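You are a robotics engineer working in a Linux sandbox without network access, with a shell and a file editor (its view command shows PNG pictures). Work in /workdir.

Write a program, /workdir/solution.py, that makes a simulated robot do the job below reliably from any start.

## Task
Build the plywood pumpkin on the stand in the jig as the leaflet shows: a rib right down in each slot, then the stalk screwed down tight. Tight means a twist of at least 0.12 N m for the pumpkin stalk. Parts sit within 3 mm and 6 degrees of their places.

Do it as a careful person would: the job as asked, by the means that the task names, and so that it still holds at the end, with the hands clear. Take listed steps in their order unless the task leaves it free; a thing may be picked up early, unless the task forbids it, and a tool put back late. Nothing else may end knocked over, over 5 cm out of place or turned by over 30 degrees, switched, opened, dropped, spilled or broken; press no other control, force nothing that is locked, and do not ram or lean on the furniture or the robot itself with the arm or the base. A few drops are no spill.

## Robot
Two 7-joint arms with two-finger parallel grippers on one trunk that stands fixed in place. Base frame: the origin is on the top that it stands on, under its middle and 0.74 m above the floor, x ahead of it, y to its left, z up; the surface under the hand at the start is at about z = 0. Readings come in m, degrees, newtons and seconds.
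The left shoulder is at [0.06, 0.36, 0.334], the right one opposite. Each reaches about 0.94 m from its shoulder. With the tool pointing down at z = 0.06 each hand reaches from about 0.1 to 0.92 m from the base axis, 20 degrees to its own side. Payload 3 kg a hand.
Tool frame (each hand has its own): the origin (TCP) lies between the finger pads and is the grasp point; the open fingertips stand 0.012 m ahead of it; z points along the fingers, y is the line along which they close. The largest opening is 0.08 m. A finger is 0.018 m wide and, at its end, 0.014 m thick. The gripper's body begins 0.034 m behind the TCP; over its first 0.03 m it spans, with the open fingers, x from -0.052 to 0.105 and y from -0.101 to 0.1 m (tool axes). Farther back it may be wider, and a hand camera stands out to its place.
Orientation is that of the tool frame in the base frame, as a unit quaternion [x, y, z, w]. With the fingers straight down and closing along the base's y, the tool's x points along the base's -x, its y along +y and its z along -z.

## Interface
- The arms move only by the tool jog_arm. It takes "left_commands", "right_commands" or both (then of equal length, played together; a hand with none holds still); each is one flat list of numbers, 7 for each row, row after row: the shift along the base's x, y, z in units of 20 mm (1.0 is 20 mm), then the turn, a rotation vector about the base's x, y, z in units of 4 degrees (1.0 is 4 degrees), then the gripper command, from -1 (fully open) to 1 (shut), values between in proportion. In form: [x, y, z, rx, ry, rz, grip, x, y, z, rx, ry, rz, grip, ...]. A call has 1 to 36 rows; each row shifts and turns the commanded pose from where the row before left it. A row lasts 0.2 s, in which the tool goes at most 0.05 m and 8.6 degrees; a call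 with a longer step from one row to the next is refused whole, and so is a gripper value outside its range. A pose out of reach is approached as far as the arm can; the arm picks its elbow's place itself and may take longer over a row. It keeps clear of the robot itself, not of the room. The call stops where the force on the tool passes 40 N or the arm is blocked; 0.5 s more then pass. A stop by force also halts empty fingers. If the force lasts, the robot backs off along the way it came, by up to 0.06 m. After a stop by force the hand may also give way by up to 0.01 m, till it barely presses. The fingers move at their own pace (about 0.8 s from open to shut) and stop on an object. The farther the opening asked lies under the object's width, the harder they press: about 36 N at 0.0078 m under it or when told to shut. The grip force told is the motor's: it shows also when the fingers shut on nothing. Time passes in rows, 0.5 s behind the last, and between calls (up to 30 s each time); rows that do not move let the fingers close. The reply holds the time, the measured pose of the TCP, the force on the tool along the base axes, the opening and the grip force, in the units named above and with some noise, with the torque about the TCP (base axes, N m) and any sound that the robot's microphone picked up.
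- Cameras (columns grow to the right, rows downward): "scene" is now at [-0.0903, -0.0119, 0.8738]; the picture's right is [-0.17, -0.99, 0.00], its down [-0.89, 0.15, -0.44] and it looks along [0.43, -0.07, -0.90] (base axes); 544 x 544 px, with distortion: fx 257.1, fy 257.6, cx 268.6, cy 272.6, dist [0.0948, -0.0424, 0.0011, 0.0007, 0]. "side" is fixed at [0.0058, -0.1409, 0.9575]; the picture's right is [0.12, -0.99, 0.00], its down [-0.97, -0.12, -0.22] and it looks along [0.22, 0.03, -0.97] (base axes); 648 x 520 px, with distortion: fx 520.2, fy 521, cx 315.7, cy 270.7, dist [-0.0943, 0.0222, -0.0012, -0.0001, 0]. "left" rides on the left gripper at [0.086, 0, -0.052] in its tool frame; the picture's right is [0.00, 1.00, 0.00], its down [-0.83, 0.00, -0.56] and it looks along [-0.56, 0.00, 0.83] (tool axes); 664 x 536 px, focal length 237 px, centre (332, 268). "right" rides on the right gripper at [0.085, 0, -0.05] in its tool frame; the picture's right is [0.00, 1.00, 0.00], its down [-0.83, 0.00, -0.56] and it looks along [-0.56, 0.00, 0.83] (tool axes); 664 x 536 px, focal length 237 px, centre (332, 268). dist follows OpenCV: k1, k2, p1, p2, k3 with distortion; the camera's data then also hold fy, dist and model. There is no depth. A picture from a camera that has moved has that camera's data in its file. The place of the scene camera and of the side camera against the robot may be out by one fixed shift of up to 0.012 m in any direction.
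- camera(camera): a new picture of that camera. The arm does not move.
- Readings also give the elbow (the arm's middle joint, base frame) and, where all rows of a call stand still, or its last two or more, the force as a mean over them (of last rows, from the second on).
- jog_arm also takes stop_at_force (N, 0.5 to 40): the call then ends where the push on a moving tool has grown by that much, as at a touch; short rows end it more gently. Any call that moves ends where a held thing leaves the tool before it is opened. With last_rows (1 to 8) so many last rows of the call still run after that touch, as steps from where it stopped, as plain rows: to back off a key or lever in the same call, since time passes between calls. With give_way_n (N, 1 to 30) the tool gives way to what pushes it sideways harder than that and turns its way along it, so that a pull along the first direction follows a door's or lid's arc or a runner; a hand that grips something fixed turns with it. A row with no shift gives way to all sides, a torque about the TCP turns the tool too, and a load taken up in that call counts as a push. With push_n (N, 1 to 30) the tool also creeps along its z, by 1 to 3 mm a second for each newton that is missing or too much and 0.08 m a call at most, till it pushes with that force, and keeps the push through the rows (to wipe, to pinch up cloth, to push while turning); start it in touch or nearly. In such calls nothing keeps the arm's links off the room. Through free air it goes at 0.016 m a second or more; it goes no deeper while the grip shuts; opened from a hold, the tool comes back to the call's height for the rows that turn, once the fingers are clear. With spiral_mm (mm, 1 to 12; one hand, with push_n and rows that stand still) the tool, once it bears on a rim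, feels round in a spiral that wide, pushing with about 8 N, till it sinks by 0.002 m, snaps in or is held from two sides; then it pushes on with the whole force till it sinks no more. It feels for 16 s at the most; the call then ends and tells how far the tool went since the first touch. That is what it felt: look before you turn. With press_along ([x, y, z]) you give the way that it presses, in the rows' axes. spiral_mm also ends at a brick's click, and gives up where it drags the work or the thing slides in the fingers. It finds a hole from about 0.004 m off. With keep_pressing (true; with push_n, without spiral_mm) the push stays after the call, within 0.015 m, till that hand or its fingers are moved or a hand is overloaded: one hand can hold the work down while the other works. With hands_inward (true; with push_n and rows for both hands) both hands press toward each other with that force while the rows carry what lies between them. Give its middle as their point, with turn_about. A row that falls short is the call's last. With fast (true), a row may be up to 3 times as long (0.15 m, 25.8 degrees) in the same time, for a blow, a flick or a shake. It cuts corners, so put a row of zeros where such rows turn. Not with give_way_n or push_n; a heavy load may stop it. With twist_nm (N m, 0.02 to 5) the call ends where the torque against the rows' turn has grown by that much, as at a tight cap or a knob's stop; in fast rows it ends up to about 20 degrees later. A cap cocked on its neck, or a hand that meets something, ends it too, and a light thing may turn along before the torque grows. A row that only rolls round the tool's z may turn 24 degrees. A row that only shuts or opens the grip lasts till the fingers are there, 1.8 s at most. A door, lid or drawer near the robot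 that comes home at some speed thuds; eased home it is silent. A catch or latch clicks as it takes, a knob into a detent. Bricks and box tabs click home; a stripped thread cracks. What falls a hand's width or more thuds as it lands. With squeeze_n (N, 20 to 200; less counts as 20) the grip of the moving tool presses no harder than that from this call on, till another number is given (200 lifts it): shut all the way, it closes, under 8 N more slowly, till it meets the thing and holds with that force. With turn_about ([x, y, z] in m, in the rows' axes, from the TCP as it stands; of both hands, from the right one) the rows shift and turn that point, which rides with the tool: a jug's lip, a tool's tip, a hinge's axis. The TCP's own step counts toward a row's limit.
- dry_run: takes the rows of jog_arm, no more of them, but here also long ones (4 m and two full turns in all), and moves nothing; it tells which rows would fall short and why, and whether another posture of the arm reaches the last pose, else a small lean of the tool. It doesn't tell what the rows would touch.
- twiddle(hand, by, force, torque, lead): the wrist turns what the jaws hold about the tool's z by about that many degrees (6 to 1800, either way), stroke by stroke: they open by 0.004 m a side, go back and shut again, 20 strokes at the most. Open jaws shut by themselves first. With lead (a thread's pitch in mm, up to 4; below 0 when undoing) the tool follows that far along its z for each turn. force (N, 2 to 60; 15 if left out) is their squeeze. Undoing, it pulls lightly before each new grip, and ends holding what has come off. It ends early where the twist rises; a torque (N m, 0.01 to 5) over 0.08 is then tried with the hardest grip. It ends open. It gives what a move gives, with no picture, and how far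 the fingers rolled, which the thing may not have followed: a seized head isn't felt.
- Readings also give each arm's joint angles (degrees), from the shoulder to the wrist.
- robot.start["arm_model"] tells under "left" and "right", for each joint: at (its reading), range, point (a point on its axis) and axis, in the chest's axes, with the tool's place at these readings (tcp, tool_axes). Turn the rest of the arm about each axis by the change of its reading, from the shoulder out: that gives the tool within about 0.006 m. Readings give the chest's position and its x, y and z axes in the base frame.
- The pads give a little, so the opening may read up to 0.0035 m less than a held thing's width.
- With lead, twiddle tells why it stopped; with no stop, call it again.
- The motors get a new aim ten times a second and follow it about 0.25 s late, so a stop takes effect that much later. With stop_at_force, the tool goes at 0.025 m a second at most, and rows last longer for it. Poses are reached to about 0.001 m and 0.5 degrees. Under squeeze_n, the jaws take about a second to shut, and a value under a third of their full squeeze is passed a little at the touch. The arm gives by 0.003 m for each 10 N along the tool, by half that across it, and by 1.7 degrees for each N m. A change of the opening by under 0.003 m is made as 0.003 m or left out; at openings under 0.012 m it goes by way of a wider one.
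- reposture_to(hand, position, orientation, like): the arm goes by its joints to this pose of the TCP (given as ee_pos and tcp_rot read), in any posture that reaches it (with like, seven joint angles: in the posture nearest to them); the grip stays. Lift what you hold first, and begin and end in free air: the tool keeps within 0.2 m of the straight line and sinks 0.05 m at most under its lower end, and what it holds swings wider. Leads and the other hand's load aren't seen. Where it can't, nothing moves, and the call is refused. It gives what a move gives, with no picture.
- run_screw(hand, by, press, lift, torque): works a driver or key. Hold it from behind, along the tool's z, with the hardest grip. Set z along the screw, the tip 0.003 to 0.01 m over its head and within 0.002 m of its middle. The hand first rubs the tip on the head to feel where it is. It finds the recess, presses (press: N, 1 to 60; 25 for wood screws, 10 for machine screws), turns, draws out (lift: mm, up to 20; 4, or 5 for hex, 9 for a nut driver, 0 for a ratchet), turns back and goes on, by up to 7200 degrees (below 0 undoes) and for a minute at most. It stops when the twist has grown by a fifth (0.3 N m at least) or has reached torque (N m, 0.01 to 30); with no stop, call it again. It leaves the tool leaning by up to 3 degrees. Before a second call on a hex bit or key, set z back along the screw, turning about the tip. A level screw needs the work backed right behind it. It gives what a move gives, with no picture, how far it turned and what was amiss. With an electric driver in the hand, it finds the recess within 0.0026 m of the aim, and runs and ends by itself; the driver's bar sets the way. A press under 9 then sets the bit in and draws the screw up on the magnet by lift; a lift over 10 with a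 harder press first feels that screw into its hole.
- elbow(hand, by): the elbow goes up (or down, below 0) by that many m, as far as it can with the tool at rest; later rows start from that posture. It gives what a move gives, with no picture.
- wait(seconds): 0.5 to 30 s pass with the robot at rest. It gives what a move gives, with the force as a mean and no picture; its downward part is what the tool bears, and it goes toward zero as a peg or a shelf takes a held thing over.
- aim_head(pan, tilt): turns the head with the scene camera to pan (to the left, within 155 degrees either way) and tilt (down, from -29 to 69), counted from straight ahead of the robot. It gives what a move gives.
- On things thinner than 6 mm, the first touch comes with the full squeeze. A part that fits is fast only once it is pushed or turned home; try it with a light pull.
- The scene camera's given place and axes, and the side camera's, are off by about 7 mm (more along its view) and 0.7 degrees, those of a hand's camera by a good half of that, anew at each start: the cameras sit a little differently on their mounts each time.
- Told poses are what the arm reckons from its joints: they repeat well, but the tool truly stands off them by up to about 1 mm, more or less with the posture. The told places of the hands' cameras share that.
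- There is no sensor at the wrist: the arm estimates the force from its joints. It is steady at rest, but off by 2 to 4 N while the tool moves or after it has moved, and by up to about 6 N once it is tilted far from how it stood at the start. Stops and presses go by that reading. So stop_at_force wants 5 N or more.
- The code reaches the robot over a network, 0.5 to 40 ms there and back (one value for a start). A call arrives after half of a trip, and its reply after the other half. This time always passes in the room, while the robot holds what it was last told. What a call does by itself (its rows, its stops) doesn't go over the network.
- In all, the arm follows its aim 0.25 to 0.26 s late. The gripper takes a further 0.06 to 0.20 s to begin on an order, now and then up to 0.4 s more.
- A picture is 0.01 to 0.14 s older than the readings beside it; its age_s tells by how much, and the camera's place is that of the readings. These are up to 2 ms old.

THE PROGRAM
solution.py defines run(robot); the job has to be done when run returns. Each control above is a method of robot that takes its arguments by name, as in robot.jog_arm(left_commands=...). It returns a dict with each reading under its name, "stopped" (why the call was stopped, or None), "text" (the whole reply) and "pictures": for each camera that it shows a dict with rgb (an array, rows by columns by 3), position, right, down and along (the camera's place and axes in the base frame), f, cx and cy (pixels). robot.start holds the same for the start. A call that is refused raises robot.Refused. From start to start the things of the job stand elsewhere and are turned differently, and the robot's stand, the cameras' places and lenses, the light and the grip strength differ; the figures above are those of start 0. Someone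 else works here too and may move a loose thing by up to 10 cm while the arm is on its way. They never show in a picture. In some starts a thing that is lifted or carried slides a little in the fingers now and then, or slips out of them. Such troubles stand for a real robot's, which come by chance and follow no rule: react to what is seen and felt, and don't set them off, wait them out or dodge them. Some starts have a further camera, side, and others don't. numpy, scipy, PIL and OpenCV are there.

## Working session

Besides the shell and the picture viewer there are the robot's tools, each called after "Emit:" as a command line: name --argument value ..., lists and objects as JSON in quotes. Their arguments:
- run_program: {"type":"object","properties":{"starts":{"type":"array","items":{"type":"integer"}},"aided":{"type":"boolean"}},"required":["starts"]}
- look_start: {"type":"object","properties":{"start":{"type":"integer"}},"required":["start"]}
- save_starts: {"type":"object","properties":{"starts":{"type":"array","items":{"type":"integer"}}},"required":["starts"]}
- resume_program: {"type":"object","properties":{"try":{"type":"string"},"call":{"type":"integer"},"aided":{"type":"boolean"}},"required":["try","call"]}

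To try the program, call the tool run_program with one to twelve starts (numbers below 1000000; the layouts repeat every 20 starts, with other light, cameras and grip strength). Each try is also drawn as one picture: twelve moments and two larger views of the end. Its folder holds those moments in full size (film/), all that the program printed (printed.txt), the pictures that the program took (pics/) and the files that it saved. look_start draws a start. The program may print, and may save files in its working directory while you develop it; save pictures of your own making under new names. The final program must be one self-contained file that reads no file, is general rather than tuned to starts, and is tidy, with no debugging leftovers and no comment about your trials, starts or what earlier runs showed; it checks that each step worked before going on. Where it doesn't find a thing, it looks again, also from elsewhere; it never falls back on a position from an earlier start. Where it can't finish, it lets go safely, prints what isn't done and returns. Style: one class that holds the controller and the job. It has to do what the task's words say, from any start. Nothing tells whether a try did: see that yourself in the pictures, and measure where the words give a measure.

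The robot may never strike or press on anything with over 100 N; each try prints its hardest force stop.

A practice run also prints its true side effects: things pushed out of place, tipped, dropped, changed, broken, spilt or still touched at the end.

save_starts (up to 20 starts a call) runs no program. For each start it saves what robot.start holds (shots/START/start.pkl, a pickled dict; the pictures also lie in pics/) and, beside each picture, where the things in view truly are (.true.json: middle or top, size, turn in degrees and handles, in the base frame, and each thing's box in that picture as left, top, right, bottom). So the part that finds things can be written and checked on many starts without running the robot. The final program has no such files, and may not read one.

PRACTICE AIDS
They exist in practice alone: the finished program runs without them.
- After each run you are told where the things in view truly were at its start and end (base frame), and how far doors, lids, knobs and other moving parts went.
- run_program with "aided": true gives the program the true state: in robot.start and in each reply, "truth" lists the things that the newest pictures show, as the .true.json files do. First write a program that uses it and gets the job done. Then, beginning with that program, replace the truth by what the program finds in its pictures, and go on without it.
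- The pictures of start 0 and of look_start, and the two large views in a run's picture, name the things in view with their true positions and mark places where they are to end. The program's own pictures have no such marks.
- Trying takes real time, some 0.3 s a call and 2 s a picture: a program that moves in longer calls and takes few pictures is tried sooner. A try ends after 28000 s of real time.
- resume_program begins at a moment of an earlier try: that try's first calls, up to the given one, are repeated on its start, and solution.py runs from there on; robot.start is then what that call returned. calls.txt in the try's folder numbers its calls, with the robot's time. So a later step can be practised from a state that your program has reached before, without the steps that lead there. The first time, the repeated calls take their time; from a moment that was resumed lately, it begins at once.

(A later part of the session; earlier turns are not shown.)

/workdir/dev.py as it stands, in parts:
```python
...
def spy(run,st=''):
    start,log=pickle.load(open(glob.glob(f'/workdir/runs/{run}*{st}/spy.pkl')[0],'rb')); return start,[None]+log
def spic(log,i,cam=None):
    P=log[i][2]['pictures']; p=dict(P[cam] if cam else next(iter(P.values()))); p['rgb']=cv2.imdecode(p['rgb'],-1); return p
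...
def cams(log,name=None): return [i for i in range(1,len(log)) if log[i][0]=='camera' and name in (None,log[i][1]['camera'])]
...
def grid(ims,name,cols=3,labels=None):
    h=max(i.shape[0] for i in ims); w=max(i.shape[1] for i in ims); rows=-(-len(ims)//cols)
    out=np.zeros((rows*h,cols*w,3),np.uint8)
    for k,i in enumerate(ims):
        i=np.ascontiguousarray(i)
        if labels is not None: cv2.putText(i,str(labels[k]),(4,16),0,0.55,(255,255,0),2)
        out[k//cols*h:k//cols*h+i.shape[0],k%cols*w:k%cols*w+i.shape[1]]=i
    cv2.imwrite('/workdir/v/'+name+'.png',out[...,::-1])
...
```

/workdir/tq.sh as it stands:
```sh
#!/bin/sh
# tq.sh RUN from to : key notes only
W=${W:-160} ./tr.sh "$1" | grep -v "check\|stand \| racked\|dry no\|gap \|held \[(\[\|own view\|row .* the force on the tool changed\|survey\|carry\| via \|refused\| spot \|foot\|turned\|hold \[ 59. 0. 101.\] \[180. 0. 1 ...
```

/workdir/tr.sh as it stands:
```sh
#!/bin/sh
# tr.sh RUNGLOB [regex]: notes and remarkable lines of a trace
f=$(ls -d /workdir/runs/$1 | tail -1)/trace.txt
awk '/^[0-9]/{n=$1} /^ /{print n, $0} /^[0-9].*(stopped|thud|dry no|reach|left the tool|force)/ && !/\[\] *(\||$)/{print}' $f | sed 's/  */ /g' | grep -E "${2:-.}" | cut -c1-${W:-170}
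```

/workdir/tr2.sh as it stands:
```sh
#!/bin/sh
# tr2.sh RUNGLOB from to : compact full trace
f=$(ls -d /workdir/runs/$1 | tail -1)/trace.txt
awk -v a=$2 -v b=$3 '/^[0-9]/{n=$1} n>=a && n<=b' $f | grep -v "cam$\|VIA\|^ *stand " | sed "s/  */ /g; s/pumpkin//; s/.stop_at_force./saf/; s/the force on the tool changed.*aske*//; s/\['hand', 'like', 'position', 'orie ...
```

```bash
cd /workdir && sed -n 1,400p vis.py
```

```text
"""Builds the plywood pumpkin: six ribs into the stand, then the stalk screwed down tight."""
from functools import cache
from itertools import product
from types import SimpleNamespace as Record

import cv2
import numpy as np
from scipy.linalg import block_diag
from scipy.spatial import cKDTree
from scipy.spatial.transform import Rotation

MM = 0.001
DEG = np.pi / 180
UP = np.array([0.0, 0.0, 1.0])


# ---------------------------------------------------------------- poses (4 x 4 matrices)

def pose_of(position=(0, 0, 0), rotation=np.eye(3)):
    pose = np.eye(4)
    pose[:3, :3] = rotation
    pose[:3, 3] = position
    return pose


def poses_of(positions, rotation_vectors):
    poses = np.tile(np.eye(4), (len(positions), 1, 1))
    poses[:, :3, :3], poses[:, :3, 3] = Rotation.from_rotvec(rotation_vectors).as_matrix(), positions
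    return poses


def turn(axis, degrees):
    return Rotation.from_rotvec(np.asarray(axis, float) * degrees * DEG).as_matrix()


def spin(degrees):
    return pose_of(rotation=turn(UP, degrees))


def shifted(pose, by):
    return pose_of(pose[:3, 3] + by, pose[:3, :3])


def inverse(pose):
    return pose_of(-pose[:3, 3] @ pose[:3, :3], pose[:3, :3].T)


def apply(pose, points):
    return np.asarray(points) @ pose[:3, :3].T + pose[:3, 3]


def apply_each(poses, points):
    return points @ poses[:, :3, :3].transpose(0, 2, 1) + poses[:, None, :3, 3]


def nudged(pose, step):
    """The pose after a shift and a turn (six numbers) in its own axes."""
    return pose @ pose_of(step[:3], Rotation.from_rotvec(step[3:]).as_matrix())


def offset(start, end):
    """The six numbers that nudge start onto end."""
    change = inverse(start) @ end
    return np.r_[change[:3, 3], Rotation.from_matrix(change[:3, :3]).as_rotvec()]


def heading(vector):
    return np.arctan2(vector[1], vector[0]) / DEG


def wrap(degrees, period=360):
    return (degrees + period / 2) % period - period / 2


def belief(shift_mm, turn_degrees, pivot=(0, 0, 0)):
    """The inverse covariance of a pose whose pivot may shift, and which may turn, by so much in its own axes."""
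    lever = np.eye(6)
    lever[:3, 3:] = np.cross(np.eye(3), np.asarray(pivot, float)).T
    lever /= np.r_[np.broadcast_to(shift_mm, 3) * MM, np.broadcast_to(turn_degrees, 3) * DEG][:, None]
    return lever.T @ lever


# ---------------------------------------------------------------- shapes (outlines in mm)

def prism(rings, low, high, edges=('top', 'bottom', 'sides'), frame=np.eye(4), pitch=2.0):
    """An outline (anticlockwise, holes clockwise) drawn out along z, with samples of the named edges.

    A sample holds a point, the edge's direction and the normals of the two faces that meet there.
    """
    rings = [np.asarray(ring, float) for ring in rings]
    corner, size, cell = rings[0].min(0) - 4, np.ptp(rings[0], axis=0) + 8, 0.25
    filled = np.zeros(np.ceil(size[::-1] / cell).astype(int) + 1, np.uint8)
    cv2.fillPoly(filled, [np.round((ring - corner) / cell * 16).astype(np.int32) for ring in rings], 1, shift=4)
    depth = cv2.distanceTransform(filled, cv2.DIST_L2, 5) - cv2.distanceTransform(1 - filled, cv2.DIST_L2, 5)
    samples = []
    for ring in rings:
        for before, start, end in zip(np.roll(ring, 1, 0), ring, np.roll(ring, -1, 0)):
            length = np.linalg.norm(end - start)
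            along = np.r_[(end - start) / length, 0]
            arriving = np.r_[(start - before) / np.linalg.norm(start - before), 0]
            side = np.cross(along, UP)
            count = max(1, round(length / pitch))
            for part in (np.arange(count) + 0.5) / count:
                point = start + part * (end - start)
                samples += [([*point, z], along, side, face) for name, z, face
                            in (('top', high, UP), ('bottom', low, -UP)) if name in edges]
            count = max(3, round((high - low) / pitch)) if 'sides' in edges else 0
            for part in (np.arange(count) + 1) / (count + 1):
                samples.append(([*start, low + part * (high - low)], UP, np.cross(arriving, UP), side))
    samples = np.array(samples).reshape(-1, 4, 3) @ frame[:3, :3].T
    samples[:, 0] = samples[:, 0] * MM + frame[:3, 3]
    corners = np.array([apply(frame, np.c_[rings[0], np.full(len(rings[0]), z)] * MM) for z in (low, high)])
    return Record(samples=samples, corners=corners, to_local=inverse(frame), depth=depth * cell * MM, cell=cell * MM,
                  low=np.r_[corner, low] * MM, high=np.r_[corner + size, high] * MM)


def circle(radius, count=36, phase=0.0):
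    angles = (np.arange(count) * 360 / count + phase) * DEG
    return radius * np.c_[np.cos(angles), np.sin(angles)]


def box(x0, x1, y0, y1):
    return np.array([[x0, y0], [x1, y0], [x1, y1], [x0, y1]], float)


def turned(outline, degrees):
    return np.asarray(outline) @ turn(UP, degrees)[:2, :2].T


def depth_inside(solid, points):
    """How deep points, given in the solid's axes, lie inside its outline."""
    cells = np.rint((points[..., :2] - solid.low[:2]) / solid.cell).astype(int)
    rows, columns = solid.depth.shape
    return solid.depth[cells[..., 1].clip(0, rows - 1), cells[..., 0].clip(0, columns - 1)]


def hidden_by(solid, pose, points, eye, slack=0.35 * MM):
    """Which of the points the solid hides from the eye."""
    to_local = solid.to_local @ inverse(pose)
    start = apply(to_local, points)
    ray = apply(to_local, eye) - start
    ray[np.abs(ray) < 1e-9] = 1e-9
    a, b = (solid.low + [0, 0, slack] - start) / ray, (solid.high - [0, 0, slack] - start) / ray
    enter, leave = np.minimum(a, b).max(1).clip(0), np.maximum(a, b).min(1).clip(None, 1)
    hidden = leave > enter
    parts = enter[hidden, None] + (leave - enter)[hidden, None] * np.linspace(0, 1, 24)
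    way = start[hidden, None] + parts[..., None] * ray[hidden, None]
    hidden[hidden] = (depth_inside(solid, way) > slack).any(1)
    return hidden


SLOT_HEADINGS = np.arange(30, 360, 60)
BASE_TOP, HUB_TOP, STUD_TOP = 21.3, 117.7, 127.0


def stand_shape():
    """The square base with its slots, the post, the notched hub and the stud."""
    slots = [turned(box(33.8, 55.2, -4.25, 4.25)[::-1], angle) for angle in SLOT_HEADINGS]
    arc = np.linspace(9.1, 50.9, 6) * DEG
    sector = np.r_[[[11.6, -4.25], [11.6, 4.25]], 26.9 * np.c_[np.cos(arc), np.sin(arc)]]
    return [prism([box(-65.9, 65.9, -65.9, 65.9)] + slots, 0, BASE_TOP, ['top']),
            prism([circle(7.5)], BASE_TOP, 103.8, []),
            prism([np.vstack([turned(sector, angle) for angle in SLOT_HEADINGS])], 103.8, HUB_TOP),
            prism([circle(3.05, 16)], HUB_TOP, STUD_TOP - 1, ['sides'])]


# A rib's axes are those of its slot: x outward from the stand's middle, z up from the table.
RIB_OUTLINE = np.array([
    [12.3, 105.3], [14.2, 104.1], [42.2, 103.0], [46.6, 101.9], [51.0, 99.2], [55.1, 94.4], [58.2, 88.2],
    [60.2, 80.6], [61.0, 71.7], [60.1, 62.1], [57.5, 53.4], [53.9, 47.2], [49.2, 42.8], [44.2, 40.7],
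    [38.4, 40.1], [27.8, 37.2], [27.8, 22.0], [34.5, 22.0], [34.5, 10.8], [35.5, 9.6], [53.5, 9.6],
    [54.5, 10.8], [54.5, 22.0], [61.8, 22.0], [66.4, 23.8], [69.8, 26.3], [71.5, 29.1], [77.1, 35.6],
    [81.1, 42.9], [84.3, 51.6], [86.3, 61.6], [87.2, 72.9], [86.5, 84.3], [84.7, 93.2], [82.3, 101.0],
    [78.8, 108.2], [74.6, 114.3], [69.6, 119.1], [63.8, 122.5], [57.9, 124.0], [51.9, 124.5], [46.1, 124.0],
    [41.5, 123.4], [30.6, 117.2], [12.3, 117.1]])
RIB_PLANE = pose_of(rotation=turn([1, 0, 0], 90))
RIB = [prism([RIB_OUTLINE], -3.97, 3.97, frame=RIB_PLANE)]
SLIM_RIB = prism([RIB_OUTLINE], -3.7, 3.7, [], RIB_PLANE)  # for drawing, which adds half a pixel all round
SLOTTED_RIB = RIB + [prism([box(15, 80, -25, 25)], 0, 20.5, [])]
TENON, RIB_MIDDLE, TONGUE = np.array([[44.5, 0, 15], [60, 0, 72], [18, 0, 110]]) * MM
STAND = stand_shape()
STALK = [prism([circle(25.05)], 0, 2.8, ['top', 'bottom']),
         prism([circle(15.0, 6, 3.5)], 7.9, 8.9, ['bottom']),
         prism([circle(12.0, 6)], 2.8, 14.0, []),
         prism([circle(12.0, 6)], 14.0, 38.3, ['sides']),
         prism([circle(11.55, 6, -3.5)], 38.3, 41.7, ['top'])]


LEAFLET_FACE = pose_of([0, 0, 4 * MM], turn([0, 1, 0], -60))
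LEAFLET = [prism([box(0, 300, -210, 210)], -4, 0, ['top'], LEAFLET_FACE, pitch=8),
           prism([[[4, 0], [193, 0], [151, 255]]], -208, 208, [], RIB_PLANE)]


def finger(side, opening):
    """The room that one finger takes, in the tool's axes."""
    outline = np.array([[-1, 15], [-1, -14], [10, -45], [44, -45], [19, -3], [17, 15]], float)
    outline = (outline + [opening / MM / 2, 0]) * [side, 1]
    return prism([outline], -12, 12, (), pose_of(rotation=np.array([[0, 0, 1], [1, 0, 0], [0, 1, 0.0]])))


# ---------------------------------------------------------------- pictures

def white_of(picture):
    """The log colour of the gripper's grey body, which fills the lowest rows of a hand camera's picture."""
    return np.log(np.median(picture['rgb'][-14:, 100:-100], (0, 1)) + 8.0)


def ramp(values, low, high):
    return ((values - low) / (high - low)).clip(0, 1).astype(np.float32)


def place_of(picture):
    axes = np.stack([picture['right'], picture['down'], picture['along']], 1)
    return pose_of(picture['position'], Rotation.from_matrix(axes).as_matrix())


def make_view(picture, arm, told, tool, opening):
    """A hand camera's picture, cut off above the gripper's body, with maps of the colours that matter."""
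    rgb = cv2.GaussianBlur(np.asarray(picture['rgb'][:445], np.float32), (0, 0), 0.6)
    red, green, blue = np.moveaxis(np.log(cv2.GaussianBlur(rgb, (0, 0), 0.6) + 8) - arm.white, 2, 0)
    orange = ramp(red - green, 0.38, 0.52)
    view = Record(rgb=rgb, arm=arm, told=told, error=np.zeros(6), f=picture['f'],
                  centre=np.array([picture['cx'], picture['cy']], float), tool=tool,
                  hand=Record(shape=[finger(1, opening), finger(-1, opening)], pose=tool),
                  light=green.astype(np.float32), orange=orange, wood=ramp(red - green, 0.0, 0.08) * (1 - orange),
                  olive=ramp(green - blue, 0.2, 0.3) * ramp(green - red, -0.03, 0.03),
                  table=ramp(2 * green - red - blue, 0.1, 0.18) * ramp(green - red, 0, 0.06)
                  * ramp(green - blue, 0.32, 0.24))
    view.clear = 1 - outline_of(view, camera_of(view), [view.hand])
    view.clear[[0, -1]] = view.clear[:, [0, -1]] = 0
    return view


def camera_of(view):
    return nudged(nudged(view.told, view.arm.mount), view.error)


def draw_solid(mask, corners):
    """Fills in a solid, given the pixels of the corners of its two faces."""
    low, high = np.rint(corners.clip(-2000, 2000) * 8).astype(np.int32)
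    cv2.fillPoly(mask, [low], 1, shift=3)
    for face in np.stack([low, high, np.roll(high, 1, 0), np.roll(low, 1, 0)], 1):
        cv2.fillConvexPoly(mask, face, 1, shift=3)
    return cv2.fillPoly(mask, [high], 1, shift=3)


def outline_of(view, camera, things):
    """A map that is 1 where the things stand in the picture."""
    covered = np.zeros(view.rgb.shape[:2], np.uint8)
    for thing in things:
        for solid in thing.shape:
            corners = apply(thing.pose, solid.corners)
            if ((corners - camera[:3, 3]) @ camera[:3, 2]).min() > 0.005:
                draw_solid(covered, project(view, camera, corners))
    return covered.astype(np.float32)


def project(view, camera, points):
    local = (points - camera[:3, 3]) @ camera[:3, :3]
    return local[..., :2] / local[..., 2:].clip(1e-3) * view.f + view.centre


def in_picture(view, pixels, margin=4):
    rows, columns = view.rgb.shape[:2]
    return ((pixels > margin) & (pixels < [columns - 1 - margin, rows - 1 - margin])).all(-1)


def read(image, pixels):
    """The image's values at pixels (an array of any shape, columns and rows last)."""
    flat = np.asarray(pixels, np.float32).reshape(-1, 2)
    padded = np.resize(flat, (len(flat) // 512 + 1, 512, 2))
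    values = cv2.remap(image, padded, None, cv2.INTER_LINEAR, borderMode=cv2.BORDER_REPLICATE)
    return values.reshape(-1, *image.shape[2:])[:len(flat)].reshape(*pixels.shape[:-1], *image.shape[2:])


def visible(points, eye, things):
    seen = np.ones(len(points), bool)
    for thing in things:
        for solid in thing.shape:
            seen[seen] = ~hidden_by(solid, thing.pose, points[seen], eye)
    return seen


def visible_edges(view, camera, thing, others):
    """The thing's edge samples that the view shows, and which of them lie on its silhouette."""
    samples = np.concatenate([solid.samples for solid in thing.shape])
    sight = apply(inverse(thing.pose), camera[:3, 3]) - samples[:, 0]
    sight /= np.linalg.norm(sight, axis=1, keepdims=True)
    first, second = (samples[:, 2] * sight).sum(1), (samples[:, 3] * sight).sum(1)
    sharp = (samples[:, 2] * samples[:, 3]).sum(1) < 0.87
    silhouette = (first > 0) != (second > 0)
    convex = (np.cross(samples[:, 2], samples[:, 3]) * samples[:, 1]).sum(1) > 0
    convex |= np.abs((samples[:, 2] * samples[:, 3]).sum(1)) < 1e-6
    keep = (silhouette & convex) | (sharp & (first > 0.2) & (second > 0.2))
    keep &= np.abs((samples[:, 1] * sight).sum(1)) < 0.97
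    keep &= in_picture(view, project(view, camera, apply(thing.pose, samples[:, 0])))
    keep[keep] = visible(apply(thing.pose, samples[keep, 0]), camera[:3, 3], [thing, view.hand] + others)
    return samples[keep], silhouette[keep]


def find_edges(view, camera, thing, others, reach):
    """For each visible edge sample, the likeliest edge in the picture across it, within reach pixels."""
    samples, silhouette = visible_edges(view, camera, thing, others)
    if not len(samples):
        return None
    pixels, ahead, beside = (project(view, camera, apply(thing.pose, samples[:, 0] + step * 1e-4))
                             for step in (0, samples[:, 1], samples[:, 2] + samples[:, 3]))
    along = ahead - pixels
    spacing = np.linalg.norm(along, axis=1) * 20
    along /= np.linalg.norm(along, axis=1, keepdims=True)
    across = along[:, ::-1] * [1, -1]
    across *= np.where((across * (beside - pixels)).sum(1) < 0, -1, 1)[:, None]
    steps = np.arange(-reach - 1.5, reach + 1.6, 0.5)
    line = pixels[:, None] + steps[:, None] * across[:, None]
    profile = sum(read(view.rgb, line + shift * along[:, None]) for shift in (-1, 0, 1)) / 3
    change = profile[:, 2:] - profile[:, :-2]
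    level = profile.mean((1, 2))[:, None] + 20
    strength = np.linalg.norm(change + 1.5 * (change - change.mean(2, keepdims=True)), axis=2) / level
    steps = steps[2:-2]
    before, middle, after = strength[:, :-2], strength[:, 1:-1], strength[:, 2:]
    merit = np.minimum(middle, 0.15 + 0.3 * middle) * np.exp(-0.5 * (steps / (0.7 * reach)) ** 2)
    best = np.where((middle >= before) & (middle > after), merit, 0).argmax(1)
    before, middle, after = (values[np.arange(len(best)), best] for values in (before, middle, after))
    found = (middle >= before) & (middle > after) & (middle > 0.05)
    distance = steps[best] + 0.25 * (before - after) / np.minimum(before - 2 * middle + after, -1e-9) * found
    share = np.minimum(spacing / 2, 1) * np.where(silhouette, 1, 0.5)
    return Record(points=samples[:, 0], across=across, pixels=pixels + distance[:, None] * across, share=share,
                  weight=found * share * np.minimum(middle / 0.25, 1), found=found, miss=-distance,
                  crosswise=silhouette & (np.abs(samples[:, 1, 1]) > 0.99))


def edge_equations(view, camera, thing, edges):
    """The edges' misses in pixels, and how they change with a nudge of the thing and of the camera."""
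    local = apply(inverse(camera) @ thing.pose, edges.points)
    miss = ((local[:, :2] / local[:, 2:] * view.f + view.centre - edges.pixels) * edges.across).sum(1)
    slope = np.c_[edges.across, -(edges.across * local[:, :2]).sum(1) / local[:, 2]] * view.f / local[:, 2:]
    own = slope @ (camera[:3, :3].T @ thing.pose[:3, :3])
    return miss, np.c_[own, np.cross(edges.points, own)], -np.c_[slope, np.cross(local, slope)]


def make_thing(shape, pose, shift_mm, turn_degrees, pivot=(0, 0, 0)):
    """A part that is expected at a pose, give or take a shift of its pivot and a turn about it."""
    return Record(shape=shape, pose=pose, expected=pose, belief=belief(shift_mm, turn_degrees, pivot),
                  match=0.0, seen=0.0, edges=[])


def fit(views, things, others=(), reaches=(4, 3, 2), calibrate=False):
    """Moves the things till their edges meet those in the pictures.

    Leaves in each thing's .match the share of its visible edges that were found where they should be.
    With calibrate, the camera's mount and each view's own small error are fitted too.
    """
    count = len(things)
    beliefs = [thing.belief for thing in things]
    beliefs += [belief(5, 0.5)] + [belief(0.25, 0.04)] * len(views) if calibrate else []
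    found = []
    for reach in reaches:
        found = [(v, t, find_edges(view, camera_of(view), thing,
                                   [other for other in [*things, *others] if other is not thing], reach))
                 for v, view in enumerate(views) for t, thing in enumerate(things)]
        found = [entry for entry in found if entry[2]]
        for scale in np.array([0.5, 0.3, 0.2, 0.2]) * reach:
            state = [offset(thing.expected, thing.pose) for thing in things]
            state += [views[0].arm.mount] + [view.error for view in views] if calibrate else []
            normal = block_diag(*beliefs)
            pull = normal @ np.concatenate(state)
            for v, t, edges in found:
                edges.miss, by_thing, by_camera = edge_equations(views[v], camera_of(views[v]), things[t], edges)
                weight = edges.weight / (1 + (edges.miss / scale) ** 2) ** 2 / (scale + 0.3) ** 2
                blocks = np.array([t, count, count + 1 + v] if calibrate else [t])
                index = (blocks[:, None] * 6 + np.arange(6)).ravel()
                slopes = np.c_[by_thing, by_camera, by_camera][:, :len(index)]
                normal[np.ix_(index, index)] += slopes.T @ (slopes * weight[:, None])
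                pull[index] += slopes.T @ (weight * edges.miss)
            step = -np.linalg.solve(normal, pull).reshape(-1, 6)
            for thing, change in zip(things, step):
                thing.pose = nudged(thing.pose, change)
            if calibrate:
                views[0].arm.mount = views[0].arm.mount + step[count]
                for view, change in zip(views, step[count + 1:]):
                    view.error = view.error + change
    for t, thing in enumerate(things):
        thing.edges = [edges for _, index, edges in found if index == t]
        thing.seen = sum(edges.share.sum() for edges in thing.edges)
        met = sum(edges.share[edges.found & (np.abs(edges.miss) < 0.8)].sum() for edges in thing.edges)
        thing.match = met / (thing.seen + 5)


# ---------------------------------------------------------------- free space

CELL = 2 * MM


def table_grid(middle, half, height, cell=CELL):
    xs, ys = (np.arange(m - half, m + half, cell) for m in middle[:2])
    return np.stack([*np.meshgrid(xs, ys, indexing='ij'), np.full((len(xs), len(ys)), height)], -1)


ROOM_CELL, TALLEST, UNSEEN = 0.01, 0.28, 9.0
ROOM = table_grid([0.35, 0], 0.75, 0, ROOM_CELL)
```

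```bash
cd /workdir && sed -n 400,770p vis.py
```

```text
ROOM = table_grid([0.35, 0], 0.75, 0, ROOM_CELL)


def carve(heights, view):
    """Lowers the map of how high things may stand, wherever the view shows bare table behind."""
    camera = camera_of(view)
    bare = cv2.erode(cv2.blur(view.table, (3, 3)) * view.clear, np.ones((3, 3), np.uint8))
    for level in np.r_[0:0.06:0.01, 0.06:0.27:0.015]:
        points = ROOM + level * UP
        free = (read(bare, project(view, camera, points)) > 0.6) & ((points - camera[:3, 3]) @ camera[:3, 2] > 0.02)
        heights[free] = np.minimum(heights[free], level)


def room_cells(points):
    return np.rint((points - ROOM[0, 0])[..., :2] / ROOM_CELL).astype(np.int32).clip(0, min(ROOM.shape[:2]) - 1)


def height_at(heights, points):
    cells = room_cells(points)
    return heights[cells[..., 0], cells[..., 1]]


def footprints(things):
    """A map of the room that is 1 under the things and just round them."""
    covered = np.zeros(ROOM.shape[:2], np.uint8)
    for thing in things:
        corners = np.vstack([apply(thing.pose, solid.corners.reshape(-1, 3)) for solid in thing.shape])
        cv2.fillConvexPoly(covered, cv2.convexHull(room_cells(corners)[:, ::-1].copy()), 1)
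    return cv2.dilate(covered, np.ones((5, 5), np.uint8))


def fenced(heights, things, columns):
    """The map to plan by: no entries for what is known by its shape, a little margin, and walls round the table."""
    seen = (heights == 0).astype(np.uint8)
    heights = cv2.dilate(np.minimum(heights, TALLEST) * (1 - footprints(things)), np.ones((3, 3), np.uint8))
    for column in columns:
        near = np.linalg.norm((ROOM - column)[..., :2], axis=2) < 0.16
        heights[near], seen[near] = 0, 1
    table = cv2.fillConvexPoly(np.zeros_like(seen), cv2.convexHull(cv2.findNonZero(seen)), 1)
    return np.where(cv2.erode(table, np.ones((3, 3), np.uint8)) > 0, heights, UNSEEN)


def table_width(heights, side):
    """How far the bare table was seen to go to the left (1) or right (-1), ahead of the robot."""
    ahead = (ROOM[:, 0, 0] > 0.15) & (ROOM[:, 0, 0] < 0.5)
    return np.median((side * ROOM[..., 1] * (heights == 0)).max(1)[ahead])


def clearance(points, things, enough=0.02):
    """How far each set of points stays from the things, if less than enough."""
    gaps = np.full(points.shape[:-1], enough)
    low, high = points.reshape(-1, 3).min(0, initial=9), points.reshape(-1, 3).max(0, initial=-9)
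    for thing in things:
        for solid in thing.shape:
            corners = apply(thing.pose, solid.corners)
            if (corners.min((0, 1)) > high + enough).any() or (corners.max((0, 1)) < low - enough).any():
                continue
            local = apply(solid.to_local @ inverse(thing.pose), points)
            beyond = np.maximum(solid.low - local, local - solid.high)
            near = beyond.max(-1) < enough
            across = np.linalg.norm(beyond[near][:, :2].clip(0), axis=1) - depth_inside(solid, local[near])
            gaps[near] = np.minimum(gaps[near], np.maximum(across, beyond[near][:, 2]))
    return gaps.min(-1)


# ---------------------------------------------------------------- finding the parts

def colour_at(views, colour, points):
    """How well the views that show the points agree that they have that colour (a map for each view)."""
    total = count = 0
    for view, image in zip(views, colour):
        pixels = project(view, camera_of(view), points)
        shown = read(view.clear, pixels)
        total, count = total + shown * read(image, pixels), count + shown
    return total / np.maximum(count, min(len(views), 2))


def peaks(score, count, radius):
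    """The indices of the highest local maxima, at least radius cells apart."""
    score = score.copy()
    for _ in range(count):
        index = np.unravel_index(score.argmax(), score.shape)
        yield index
        cv2.circle(score, (int(index[1]), int(index[0])), radius, float(score.min()), -1)


def best_turn(scores):
    """Of (angle, map) pairs, the best value in each cell and the angle that gave it."""
    best = angles = None
    for angle, score in scores:
        if best is None:
            best, angles = score, np.full(score.shape, float(angle))
        angles[score > best] = angle
        best = np.maximum(best, score)
    return best, angles


def correlate(image, points, weights):
    """The weighted sum of the image at the points (m), laid out round each of its cells."""
    cells = np.rint(np.asarray(points) / CELL).astype(int)
    half = np.abs(cells).max()
    kernel = np.zeros((2 * half + 1,) * 2, np.float32)
    np.add.at(kernel, tuple((cells + half).T), weights)
    return cv2.filter2D(image, -1, kernel, borderType=cv2.BORDER_CONSTANT)


def find_stand(view, middle, half):
    """The empty stand in one view: a wooden square with six dark slots. None if it is not there."""
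    grid = table_grid(middle, half, BASE_TOP * MM)
    light, wood = (colour_at([view], [image], grid) for image in (view.light, view.wood + view.orange))
    dark = cv2.morphologyEx(light, cv2.MORPH_BLACKHAT, np.ones((9, 9), np.uint8)).clip(0, 0.8) / 0.8 * wood
    dark, wood = cv2.GaussianBlur(dark, (0, 0), 0.7), cv2.GaussianBlur(wood, (0, 0), 1.5)
    slots = np.vstack([turned([[r, 0] for r in range(37, 54, 2)], angle) for angle in SLOT_HEADINGS]) * MM
    corners = box(-1, 1, -1, 1) * MM

    def score(angle):
        total = correlate(dark, turned(slots, angle), 1) - correlate(dark, turned(slots, angle + 30), 1)
        square = correlate(wood, turned(corners * 58, angle), 1) - correlate(wood, turned(corners * 78, angle), 1)
        return total / len(slots) + square / 8

    best, angles = best_turn((angle, score(angle)) for angle in range(-90, 90, 3))
    stands = []
    for index, angle in product(peaks(best, 3, 10), (0, 60, -60)):
        pose = pose_of(grid[index] * [1, 1, 0], turn(UP, angles[index] + angle))
        stands.append(make_thing(STAND, pose, 6, [0.5, 0.5, 4]))
        fit([view], stands[-1:], reaches=(4, 3, 2, 2))
    stand = max(stands, key=lambda thing: thing.match)
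    return stand if stand.match > 0.55 and stand.seen > 60 else None


def inner_points(solid, pitch, margin):
    """Points spread over the middle plane of a solid."""
    low, high = solid.low, solid.high
    grid = np.stack(np.meshgrid(*(np.arange(low[i], high[i], pitch) for i in (0, 1)), (low[2] + high[2]) / 2), -1)
    return apply(inverse(solid.to_local), grid[depth_inside(solid, grid) > margin])


RIB_POINTS = inner_points(RIB[0], 6 * MM, 2 * MM)


def colour_share(views, thing, points, colour, others=()):
    """The share of a thing's points that have its colour, wherever nothing else stands before them."""
    points, values = apply(thing.pose, points), [np.zeros(3)]
    for view in views:
        camera = camera_of(view)
        pixels = project(view, camera, points)
        shown = in_picture(view, pixels) & visible(points, camera[:3, 3], [view.hand, *others])
        values.append(read(getattr(view, colour), pixels[shown]))
    return float(np.concatenate(values).mean())


def find_standing_ribs(views, middle, half, others):
    """The ribs that stand upright in slots."""
    heights = RIB_POINTS[:, 2].round(4)
    layers = [(colour_at(views, [view.orange for view in views], table_grid(middle, half, height)),
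               RIB_POINTS[heights == height, :2] - [0.06, 0]) for height in np.unique(heights[heights > 0.025])[::2]]
    count = sum(len(points) for _, points in layers)

    def score(angle):
        return sum(correlate(image, turned(np.r_[points, points + [0, 0.012], points - [0, 0.012]], angle),
                             np.repeat([1, -0.3, -0.3], len(points))) for image, points in layers) / count

    best, angles = best_turn((angle, score(angle)) for angle in range(0, 360, 6))
    grid, ribs = table_grid(middle, half, 0), []
    for index in peaks(best, 10, 18):
        pose = pose_of(grid[index], turn(UP, angles[index])) @ pose_of([-0.06, 0, 0])
        ribs.append(make_thing(SLOTTED_RIB, pose, [5, 5, 0.5], [1, 1, 5], TENON))
        fit(views, ribs[-1:], others, reaches=(6, 4, 3))
    ribs = [rib for rib in ribs if colour_share(views, rib, RIB_POINTS[heights > 0.025], 'orange', others) > 0.8]
    fit(views, ribs, others, reaches=(3, 2))
    return [rib for rib in ribs if rib.match > 0.55]


def overlap(view, camera, solid, pose, evidence):
    """The sum of the evidence over the pixels that a solid would cover."""
    corners = project(view, camera, apply(pose, solid.corners))
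    x0, y0 = np.maximum(corners.min((0, 1)), 0).astype(int)
    x1, y1 = np.maximum(corners.max((0, 1)) + 2, 0).astype(int)
    patch = evidence[y0:y1, x0:x1]
    return patch[draw_solid(np.zeros(patch.shape, np.uint8), corners - [x0, y0]) > 0].sum() if patch.size else 0.0


def climb(score, poses, pivot, shift_mm, turn_degrees, rounds=10, count=100, keep=16):
    """A random search that starts from the poses and narrows in; gives the best few, the very best first."""
    random, pivot, poses = np.random.default_rng(0), pose_of(pivot), np.array(poses)
    spread = np.r_[np.broadcast_to(shift_mm, 3) * MM, np.broadcast_to(turn_degrees, 3) * DEG]
    values = np.array(score(poses))
    for width, kept in zip(np.geomspace(1, 0.2, rounds), np.geomspace(keep, keep / 8 + 1, rounds)):
        best = np.argsort(-values)[:round(kept)]
        poses, values = poses[best], values[best]
        for _ in range(max(1, count // len(poses))):
            steps = random.normal(size=(len(poses), 6)) * spread * width
            tried = poses @ pivot @ poses_of(steps[:, :3], steps[:, 3:]) @ inverse(pivot)
            reached = np.array(score(tried))
            poses[reached > values], values = tried[reached > values], np.maximum(values, reached)
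    return list(poses[np.argsort(-values)])


def find_leaflet(views, middle, others):
    """The leaflet that faces the robot from behind the middle: a board with a light border. None if there is none."""
    rim = LEAFLET[0].samples[::2]
    inner, outer = rim[:, 0] - 0.004 * rim[:, 2], rim[:, 0] + 0.008 * rim[:, 2]
    maps = [(view, camera_of(view), cv2.GaussianBlur(view.light - view.table, (0, 0), 1.5)) for view in views]

    def score(poses):
        total = 0
        for view, camera, image in maps:
            within, beyond = (project(view, camera, apply_each(poses, points)) for points in (inner, outer))
            total += ((read(image, within) - read(image, beyond)) * read(view.clear, within)).clip(-1, 1).mean(1)
        return total

    starts = [pose_of(place, turn(UP, yaw)) for yaw in range(-18, 19, 6)
              for place in table_grid(middle + [0.2, 0, 0], 0.2, 0, 0.01).reshape(-1, 3)]
    leaflet = make_thing(LEAFLET, climb(score, starts, [0, 0, 0], [4, 10, 0], [0, 0, 2], count=400, keep=40)[0],
                         [8, 8, 1], [0.3, 1, 3])
    fit(views, [leaflet], others, reaches=(6, 4, 3, 2))
    return leaflet if leaflet.match > 0.5 else None


def ends_met(rib):
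    """The share of the short edges across a rib's thickness that are where they should be."""
    misses = np.concatenate([[9]] + [np.where(e.found, np.abs(e.miss), 9)[e.crosswise] for e in rib.edges])
    return (misses < 1.2).mean()


def stray_orange(view, others):
    """Above zero where orange shows that no known rib explains, below zero where no rib can be."""
    camera = camera_of(view)
    ribs = outline_of(view, camera, [other for other in others if other.shape[0] is RIB[0]])
    orange = view.orange * (1 - cv2.dilate(ribs, np.ones((5, 5), np.uint8)))
    return (orange - (1 - view.orange) * (1 - 0.8 * outline_of(view, camera, others))) * view.clear


def orange_spots(views, middle, half, others, heights):
    """The middles of the biggest lumps of stray orange in what was free space."""
    maps = [cv2.dilate(stray_orange(view, others), np.ones((3, 3), np.uint8)) for view in views]
    grid = table_grid(middle, half, 0, 0.005)
    points = grid + np.arange(0.005, 0.16, 0.01)[:, None, None, None] * UP
    values = np.array([read(image, project(view, camera_of(view), points)) for view, image in zip(views, maps)])
    lump = ((values > 0.5).sum(0) >= 2) & (values.min(0) > -0.5) & (points[..., 2] > height_at(heights, grid) - 0.01)
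    lump[lump] = clearance(points[lump][:, None], others) > 0
    weights = ((values > 0.5).sum(0) ** 3 * lump).astype(np.float32)
    density = cv2.GaussianBlur(weights.sum(0), (0, 0), 5)
    for index in peaks(density, 3, 22):
        near = weights * (np.linalg.norm(grid - grid[index], axis=2) < 0.085)
        if (near > 0).sum() > 20:
            yield (points * near[..., None]).sum((0, 1, 2)) / near.sum()


def rib_score(views, others):
    """A function that tells for many poses of a rib at once how much stray orange each would explain."""
    maps = [(view, camera_of(view), cv2.GaussianBlur(stray_orange(view, others), (0, 0), 1.5)) for view in views]

    def score(poses):
        points, total = apply_each(poses, RIB_POINTS), 0
        for view, camera, image in maps:
            sight = points.mean(1) - camera[:3, 3]
            distance = np.linalg.norm(sight, axis=1)
            facing = np.abs((sight * poses[:, :3, 1]).sum(1) / distance).clip(0, 1)
            total += read(image, project(view, camera, points)).mean(1) * (facing + 0.3 * np.sqrt(1 - facing ** 2))
        return total + points[..., 2].min(1).clip(None, 0) / 0.01

    return score


RIB_CENTRE = RIB_POINTS.mean(0)
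RIB_TURNS = np.array([pose_of(rotation=turn(UP, a) @ turn([1, 0, 0], b) @ turn([0, 1, 0], c)) @ pose_of(-RIB_CENTRE)
                      for b in range(-90, 91, 15) for c in range(0, 360, 15)
                      for a in np.linspace(0, 360, int(24 * np.cos(b * DEG)) + 1, endpoint=False)])


def laid_flat(pose):
    """The rib's pose with one face on the table."""
    level = Rotation.align_vectors([UP], [pose[:3, 1] * np.sign(pose[2, 1])])[0].as_matrix() @ pose[:3, :3]
    return pose_of([*apply(pose, RIB_CENTRE)[:2], 4 * MM], level) @ pose_of(-RIB_CENTRE)


def fit_rib(views, poses, others, shift_mm, turn_degrees, reaches=(5, 4, 3, 2, 2)):
    """The best fit of a rib from any of the poses. None if the views do not bear it out."""
    ribs = []
    for pose in poses:
        rib = make_thing(RIB, pose, shift_mm, turn_degrees, RIB_CENTRE)
        fit(views, [rib], others, reaches)
        if apply(rib.pose, RIB_POINTS)[:, 2].max() < 0.011:
            rib = make_thing(RIB, laid_flat(rib.pose), [3, 0.3, 3], [0.2, 3, 0.2], RIB_CENTRE)
            fit(views, [rib], others, reaches)
        rib.merit = rib.match + colour_share(views, rib, RIB_POINTS, 'orange', others) / 2
        ribs.append(rib)
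    rib = max(ribs, key=lambda thing: thing.merit)
    return rib if rib.match > 0.5 and rib.merit > 0.85 else None


def find_loose_rib(views, middle, others):
    """A rib that lies, leans or stands near the middle in any way at all."""
    score = rib_score(views, others)
    starts = np.concatenate([pose_of(middle * [1, 1, part]) @ RIB_TURNS for part in (0.4, 0.8, 1.2)])
    poses = []
    for pose in climb(score, starts, RIB_CENTRE, 6, 9, rounds=12, count=4000, keep=400):
        if all(np.abs(apply(pose, RIB_POINTS) - apply(other, RIB_POINTS)).max() > 0.012 for other in poses):
            poses.append(pose)
    return fit_rib(views, poses[:4], others, 5, 6)


def find_held_rib(view, tool, expected, others):
    """A rib that has slid in its plane between another hand's fingers, from a view of its face."""
    pivot = apply(inverse(expected), tool[:3, 3]) * [1, 0, 1]
    starts = [expected @ pose_of(pivot, turn([0, 1, 0], angle)) @ pose_of(-point)
              for point in inner_points(RIB[0], 5 * MM, -3.5 * MM) for angle in range(0, 360, 6)]
    poses = climb(rib_score([view], others), starts, RIB_CENTRE, [3, 0, 3], [0, 4, 0], count=400, keep=24)
    return fit_rib([view], poses, others, [4, 1, 4], [1, 4, 1])


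def ring(radius, height, count):
    return np.c_[circle(radius, count), np.full(count, height)] * MM


DISC_POINTS = ring(21, 4, 16)
PEG_POINTS = np.vstack([ring(7, height, 5) for height in (20, 27, 34, 40)])


def fit_stalk(views, pose, others, shift_mm, tilt_degrees, reaches=(5, 3, 2)):
    """Fits the stalk near a pose, trying every turn of its six-sided peg. None if it is not there."""
    tilt = [*np.broadcast_to(tilt_degrees, 2), 15]
    tries = [make_thing(STALK, pose, shift_mm, tilt) for _ in range(3)]
    for stalk, angle in zip(tries, (0, 20, -20)):
        stalk.pose = pose @ spin(angle)
        fit(views, [stalk], others, reaches)
    stalk = max(tries, key=lambda thing: thing.match)
    peg = Record(shape=STALK[1:], pose=stalk.pose)
    stalk.disc = colour_share(views, stalk, DISC_POINTS, 'olive', [peg, *others])
    stalk.peg = colour_share(views, stalk, PEG_POINTS, 'wood', [Record(shape=STALK[:1], pose=stalk.pose), *others])
    return stalk if stalk.match > 0.45 and stalk.disc > 0.4 and stalk.peg > 0.55 else None


def stalk_score(views):
    """A function that tells how well poses of the stalk cover the stalk's colours in the views."""
    maps = [(view, camera_of(view), (2 * view.olive - 1) * (1 - view.wood) * view.clear,
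             (view.wood - 0.7) * (1 - view.olive) * view.clear) for view in views]
    return lambda poses: [sum(overlap(view, camera, STALK[0], pose, disc) + overlap(view, camera, STALK[3], pose, peg)
                              for view, camera, disc, peg in maps) for pose in poses]


LYING_STALK = pose_of([0, 0, 23.6 * MM], turn([0, 1, 0], 109))


def find_stalk(views, middle, half, others):
    """The stalk, standing or lying. None if the views do not show it."""
    score, grid = stalk_score(views), table_grid(middle, half, 0)
    olive = np.maximum(*(colour_at(views, [view.olive for view in views], grid + height * UP)
                         for height in (0.003, 0.024)))
    olive = cv2.GaussianBlur(olive, (0, 0), 7)
    for index in peaks(olive, 4, 25):
        if olive[index] < 0.04:
            break
        place = pose_of(grid[index])
        standing = climb(score, [place], [0, 0, 0], [7, 7, 0], 0, rounds=6, count=16)[0]
        stalk = fit_stalk(views, standing, others, [4, 4, 0.5], 0.3)
        if stalk is None or stalk.match < 0.6:
            starts = [place @ spin(angle) @ rest for angle in range(0, 360, 20)
                      for rest in (LYING_STALK, pose_of([0, 0, 0.02], turn([0, 1, 0], 30)))]
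            tilted = fit_stalk(views, climb(score, starts, [0, 0, 0], 6, [12, 12, 0])[0], others, 4, 8)
            stalk = max([stalk, tilted], key=lambda thing: thing.match if thing else 0)
        if stalk:
            return stalk
    return None
```

```bash
cd /workdir && W=200 ./tr2.sh 025_start65 150 200 | head -70; grep -n "passed\|40 N\|blocked" runs/025_start65/trace.txt | cut -c1-220
```

```text
154 repr [423.4 -25.4 210.3] w239 F[-0.2, -1.5, 1.0]  
159 repr [335.2 42.3 209.8] w239 F[-0.2, 0.1, 0.5]  
 FOUND [ 365.1 -101.1 52.4] [-0.5 55.9 89.4] [ 0.365 -0.01 0.044] 0.96 1.45
 loose plans 117 [5.8 6.3 6.6 6.9]
164 repr [364.9 56.7 208.4] w239 F[1.0, 0.6, -0.5]  
166 jogr [365.9 57.3 96.2] w239 F[1.5, 2.2, -1.8] | rib [-17 66 24] z[0.009, 0.125] y90.0 t0
 plan right 5.8 hold [ 59. 0. 101.] [180. 7. 180.] 0.024 lean 49 [61.0, 40.4, 1.0, 96.8, -21.3, 88.5, -17.8]
 pre ('[-0.3 -0.3 0.4] [-0. 0.1 0.2]', 0.95)
168 jogr [365.9 57.2 96.4] w239 F[1.5, 2.1, -1.8] | rib [-18 66 24] z[0.009, 0.125] y90.0 t0
169 jogr [365.4 49.9 90.6] w239 F[0.9, 2.1, 1.3] [saf] ['row 4 : '] | rib [-17 65 16] z[0.009, 0.125] y90.0 t0
 NOGRIP [ 0.4 0.2 -45.6] [-0.3 -0.2 0.2]
170 jogr [365.3 57.6 95.9] w239 F[0.0, 0.3, -0.4] [saf] | rib [-17 65 25] z[0.009, 0.125] y90.0 t0
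173 jogr [365.5 57.2 207.5] w239 F[2.1, 2.3, -0.4] 
174 repr [ 273.2 -102.3 330. ] w239 F[-0.4, 1.2, 1.6]  
179 repr [491.2 -43.8 330.4] w239 F[-0.2, 1.5, 1.0]  
184 repr [457.1 82.1 329.7] w239 F[-1.4, -1.0, 0.5]  
189 repr [300.6 102.3 330.1] w239 F[1.4, -0.5, 0.1]  
 check 90 [0. 0.3 0.8] 0.29 361
 check 150 [-0.1 -0.3 0.8] 0.24 358
 check 330 [-0.5 0.3 1. ] 0.32 329
 check 270 [-0.4 -0.3 1. ] 0.27 277
 check 210 [-0.3 -0.1 0.9] 0.22 212
 spot [ 0.367 -0.015 0.042] ('[ 365.1 -101.1 52.6] [-0. 56. 89.8]', 0.95)
194 repr [322.6 -52.1 210.4] w239 F[1.1, -0.5, 0.0]  
199 repr [423.2 -25.5 210. ] w239 F[-1.2, -0.3, 1.2]  
217:305 jogl t330.2 [363.9  42.4  99.3] w0.0245 F[-1.8, -3.4, -1.8] ['stop_at_force'] ['row 7 : the force on the tool passed its limit at 40 N (the '] | rib [-27  64  19] z[0.009, 0.125] y90.0 t0
379:532 jogl t584.9 [364.6  47.8  94.2] w0.0245 F[-2.2, -0.7, -1.8] ['stop_at_force'] ['row 6 : the force on the tool passed its limit at 40 N (the '] | rib [ 22 -65  16] z[0.009, 0.125] y90.0 t0
```

```bash
cd /workdir && ./tq.sh 025_start67 | tail -22; python - <<'E'
from dev import *
start,L=spy('025','67')
c=cams(L); print(c[-40:])
E
```

```text
150 firm 13 -0.8
168 DROP 5 11
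171 LOST [ 0.419 -0.214 0.116]
209 FOUND [ 520.2 -195.9 75. ] [-87.8 58.3 177. ] [ 0.484 -0.265 0.027] 0.77 1.27
209 loose plans 9 [23.4 23.5 23.6 24.3]
215 plan left 23.4 hold [ 43.3 -12. 25. ] [-90. 0. -34.] 0.044 lean 24 [59.1, 40.0, -3.1, 100.7, -37.0, 28.2, 83.8]
216 pre ('[ 0.8 -2.5 0.1] [-1.3 -0.5 0.1]', 0.87)
221 NOGRIP [ 0.1 -0.2 2.8] [0.1 0. 0.2]
259 FOUND [ 535.7 -193.5 56.4] [ -82.6 43.4 -177.6] [ 0.491 -0.266 0.023] 0.98 1.46
259 loose plans 0 []
281 loose plans 0 []
296 DROP 6 7
299 LOST [ 0.364 -0.193 0.117]
336 FOUND [ 364.6 -206.9 129. ] [179.9 52.4 89.9] [ 0.365 -0.228 0.04 ] 0.9 1.39
336 loose plans 0 []
336 loose plans 29 [16.2 16.2 16.4 16.4]
345 plan left 16.2 hold [44.5 0. 25. ] [ 0. 75. 0.] 0.024 lean 23 [51.2, 46.7, 19.0, 78.8, -22.8, 79.1, -14.0]
346 pre ('[-0.9 0.3 -0.3] [ 0.1 -0.2 -0.2]', 0.92)
360 meet left [400.1 231.3 173. ] [ -0.3 53.6 -90.4] 15.3 taker [ 59. 0. 101.] [180. 0. 180.]
388 loose plans 0 []
[168, 178, 183, 188, 193, 198, 204, 209, 216, 228, 233, 238, 243, 248, 254, 259, 265, 270, 272, 273, 276, 281, 288, 293, 295, 296, 306, 311, 316, 321, 326, 331, 336, 346, 352, 360, 374, 381, 383, 388]
```

```bash
cd /workdir && python - <<'E'
from dev import *
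start,L=spy('025','67')
ims=[(255*(spic(L,i)['rgb']/255.*1.4).clip(0,1)**0.8).astype(np.uint8)[:445] for i in (216,238,254,259)]
grid(ims,'a',2,[216,238,254,259])
E
```

```text
(no output)
```

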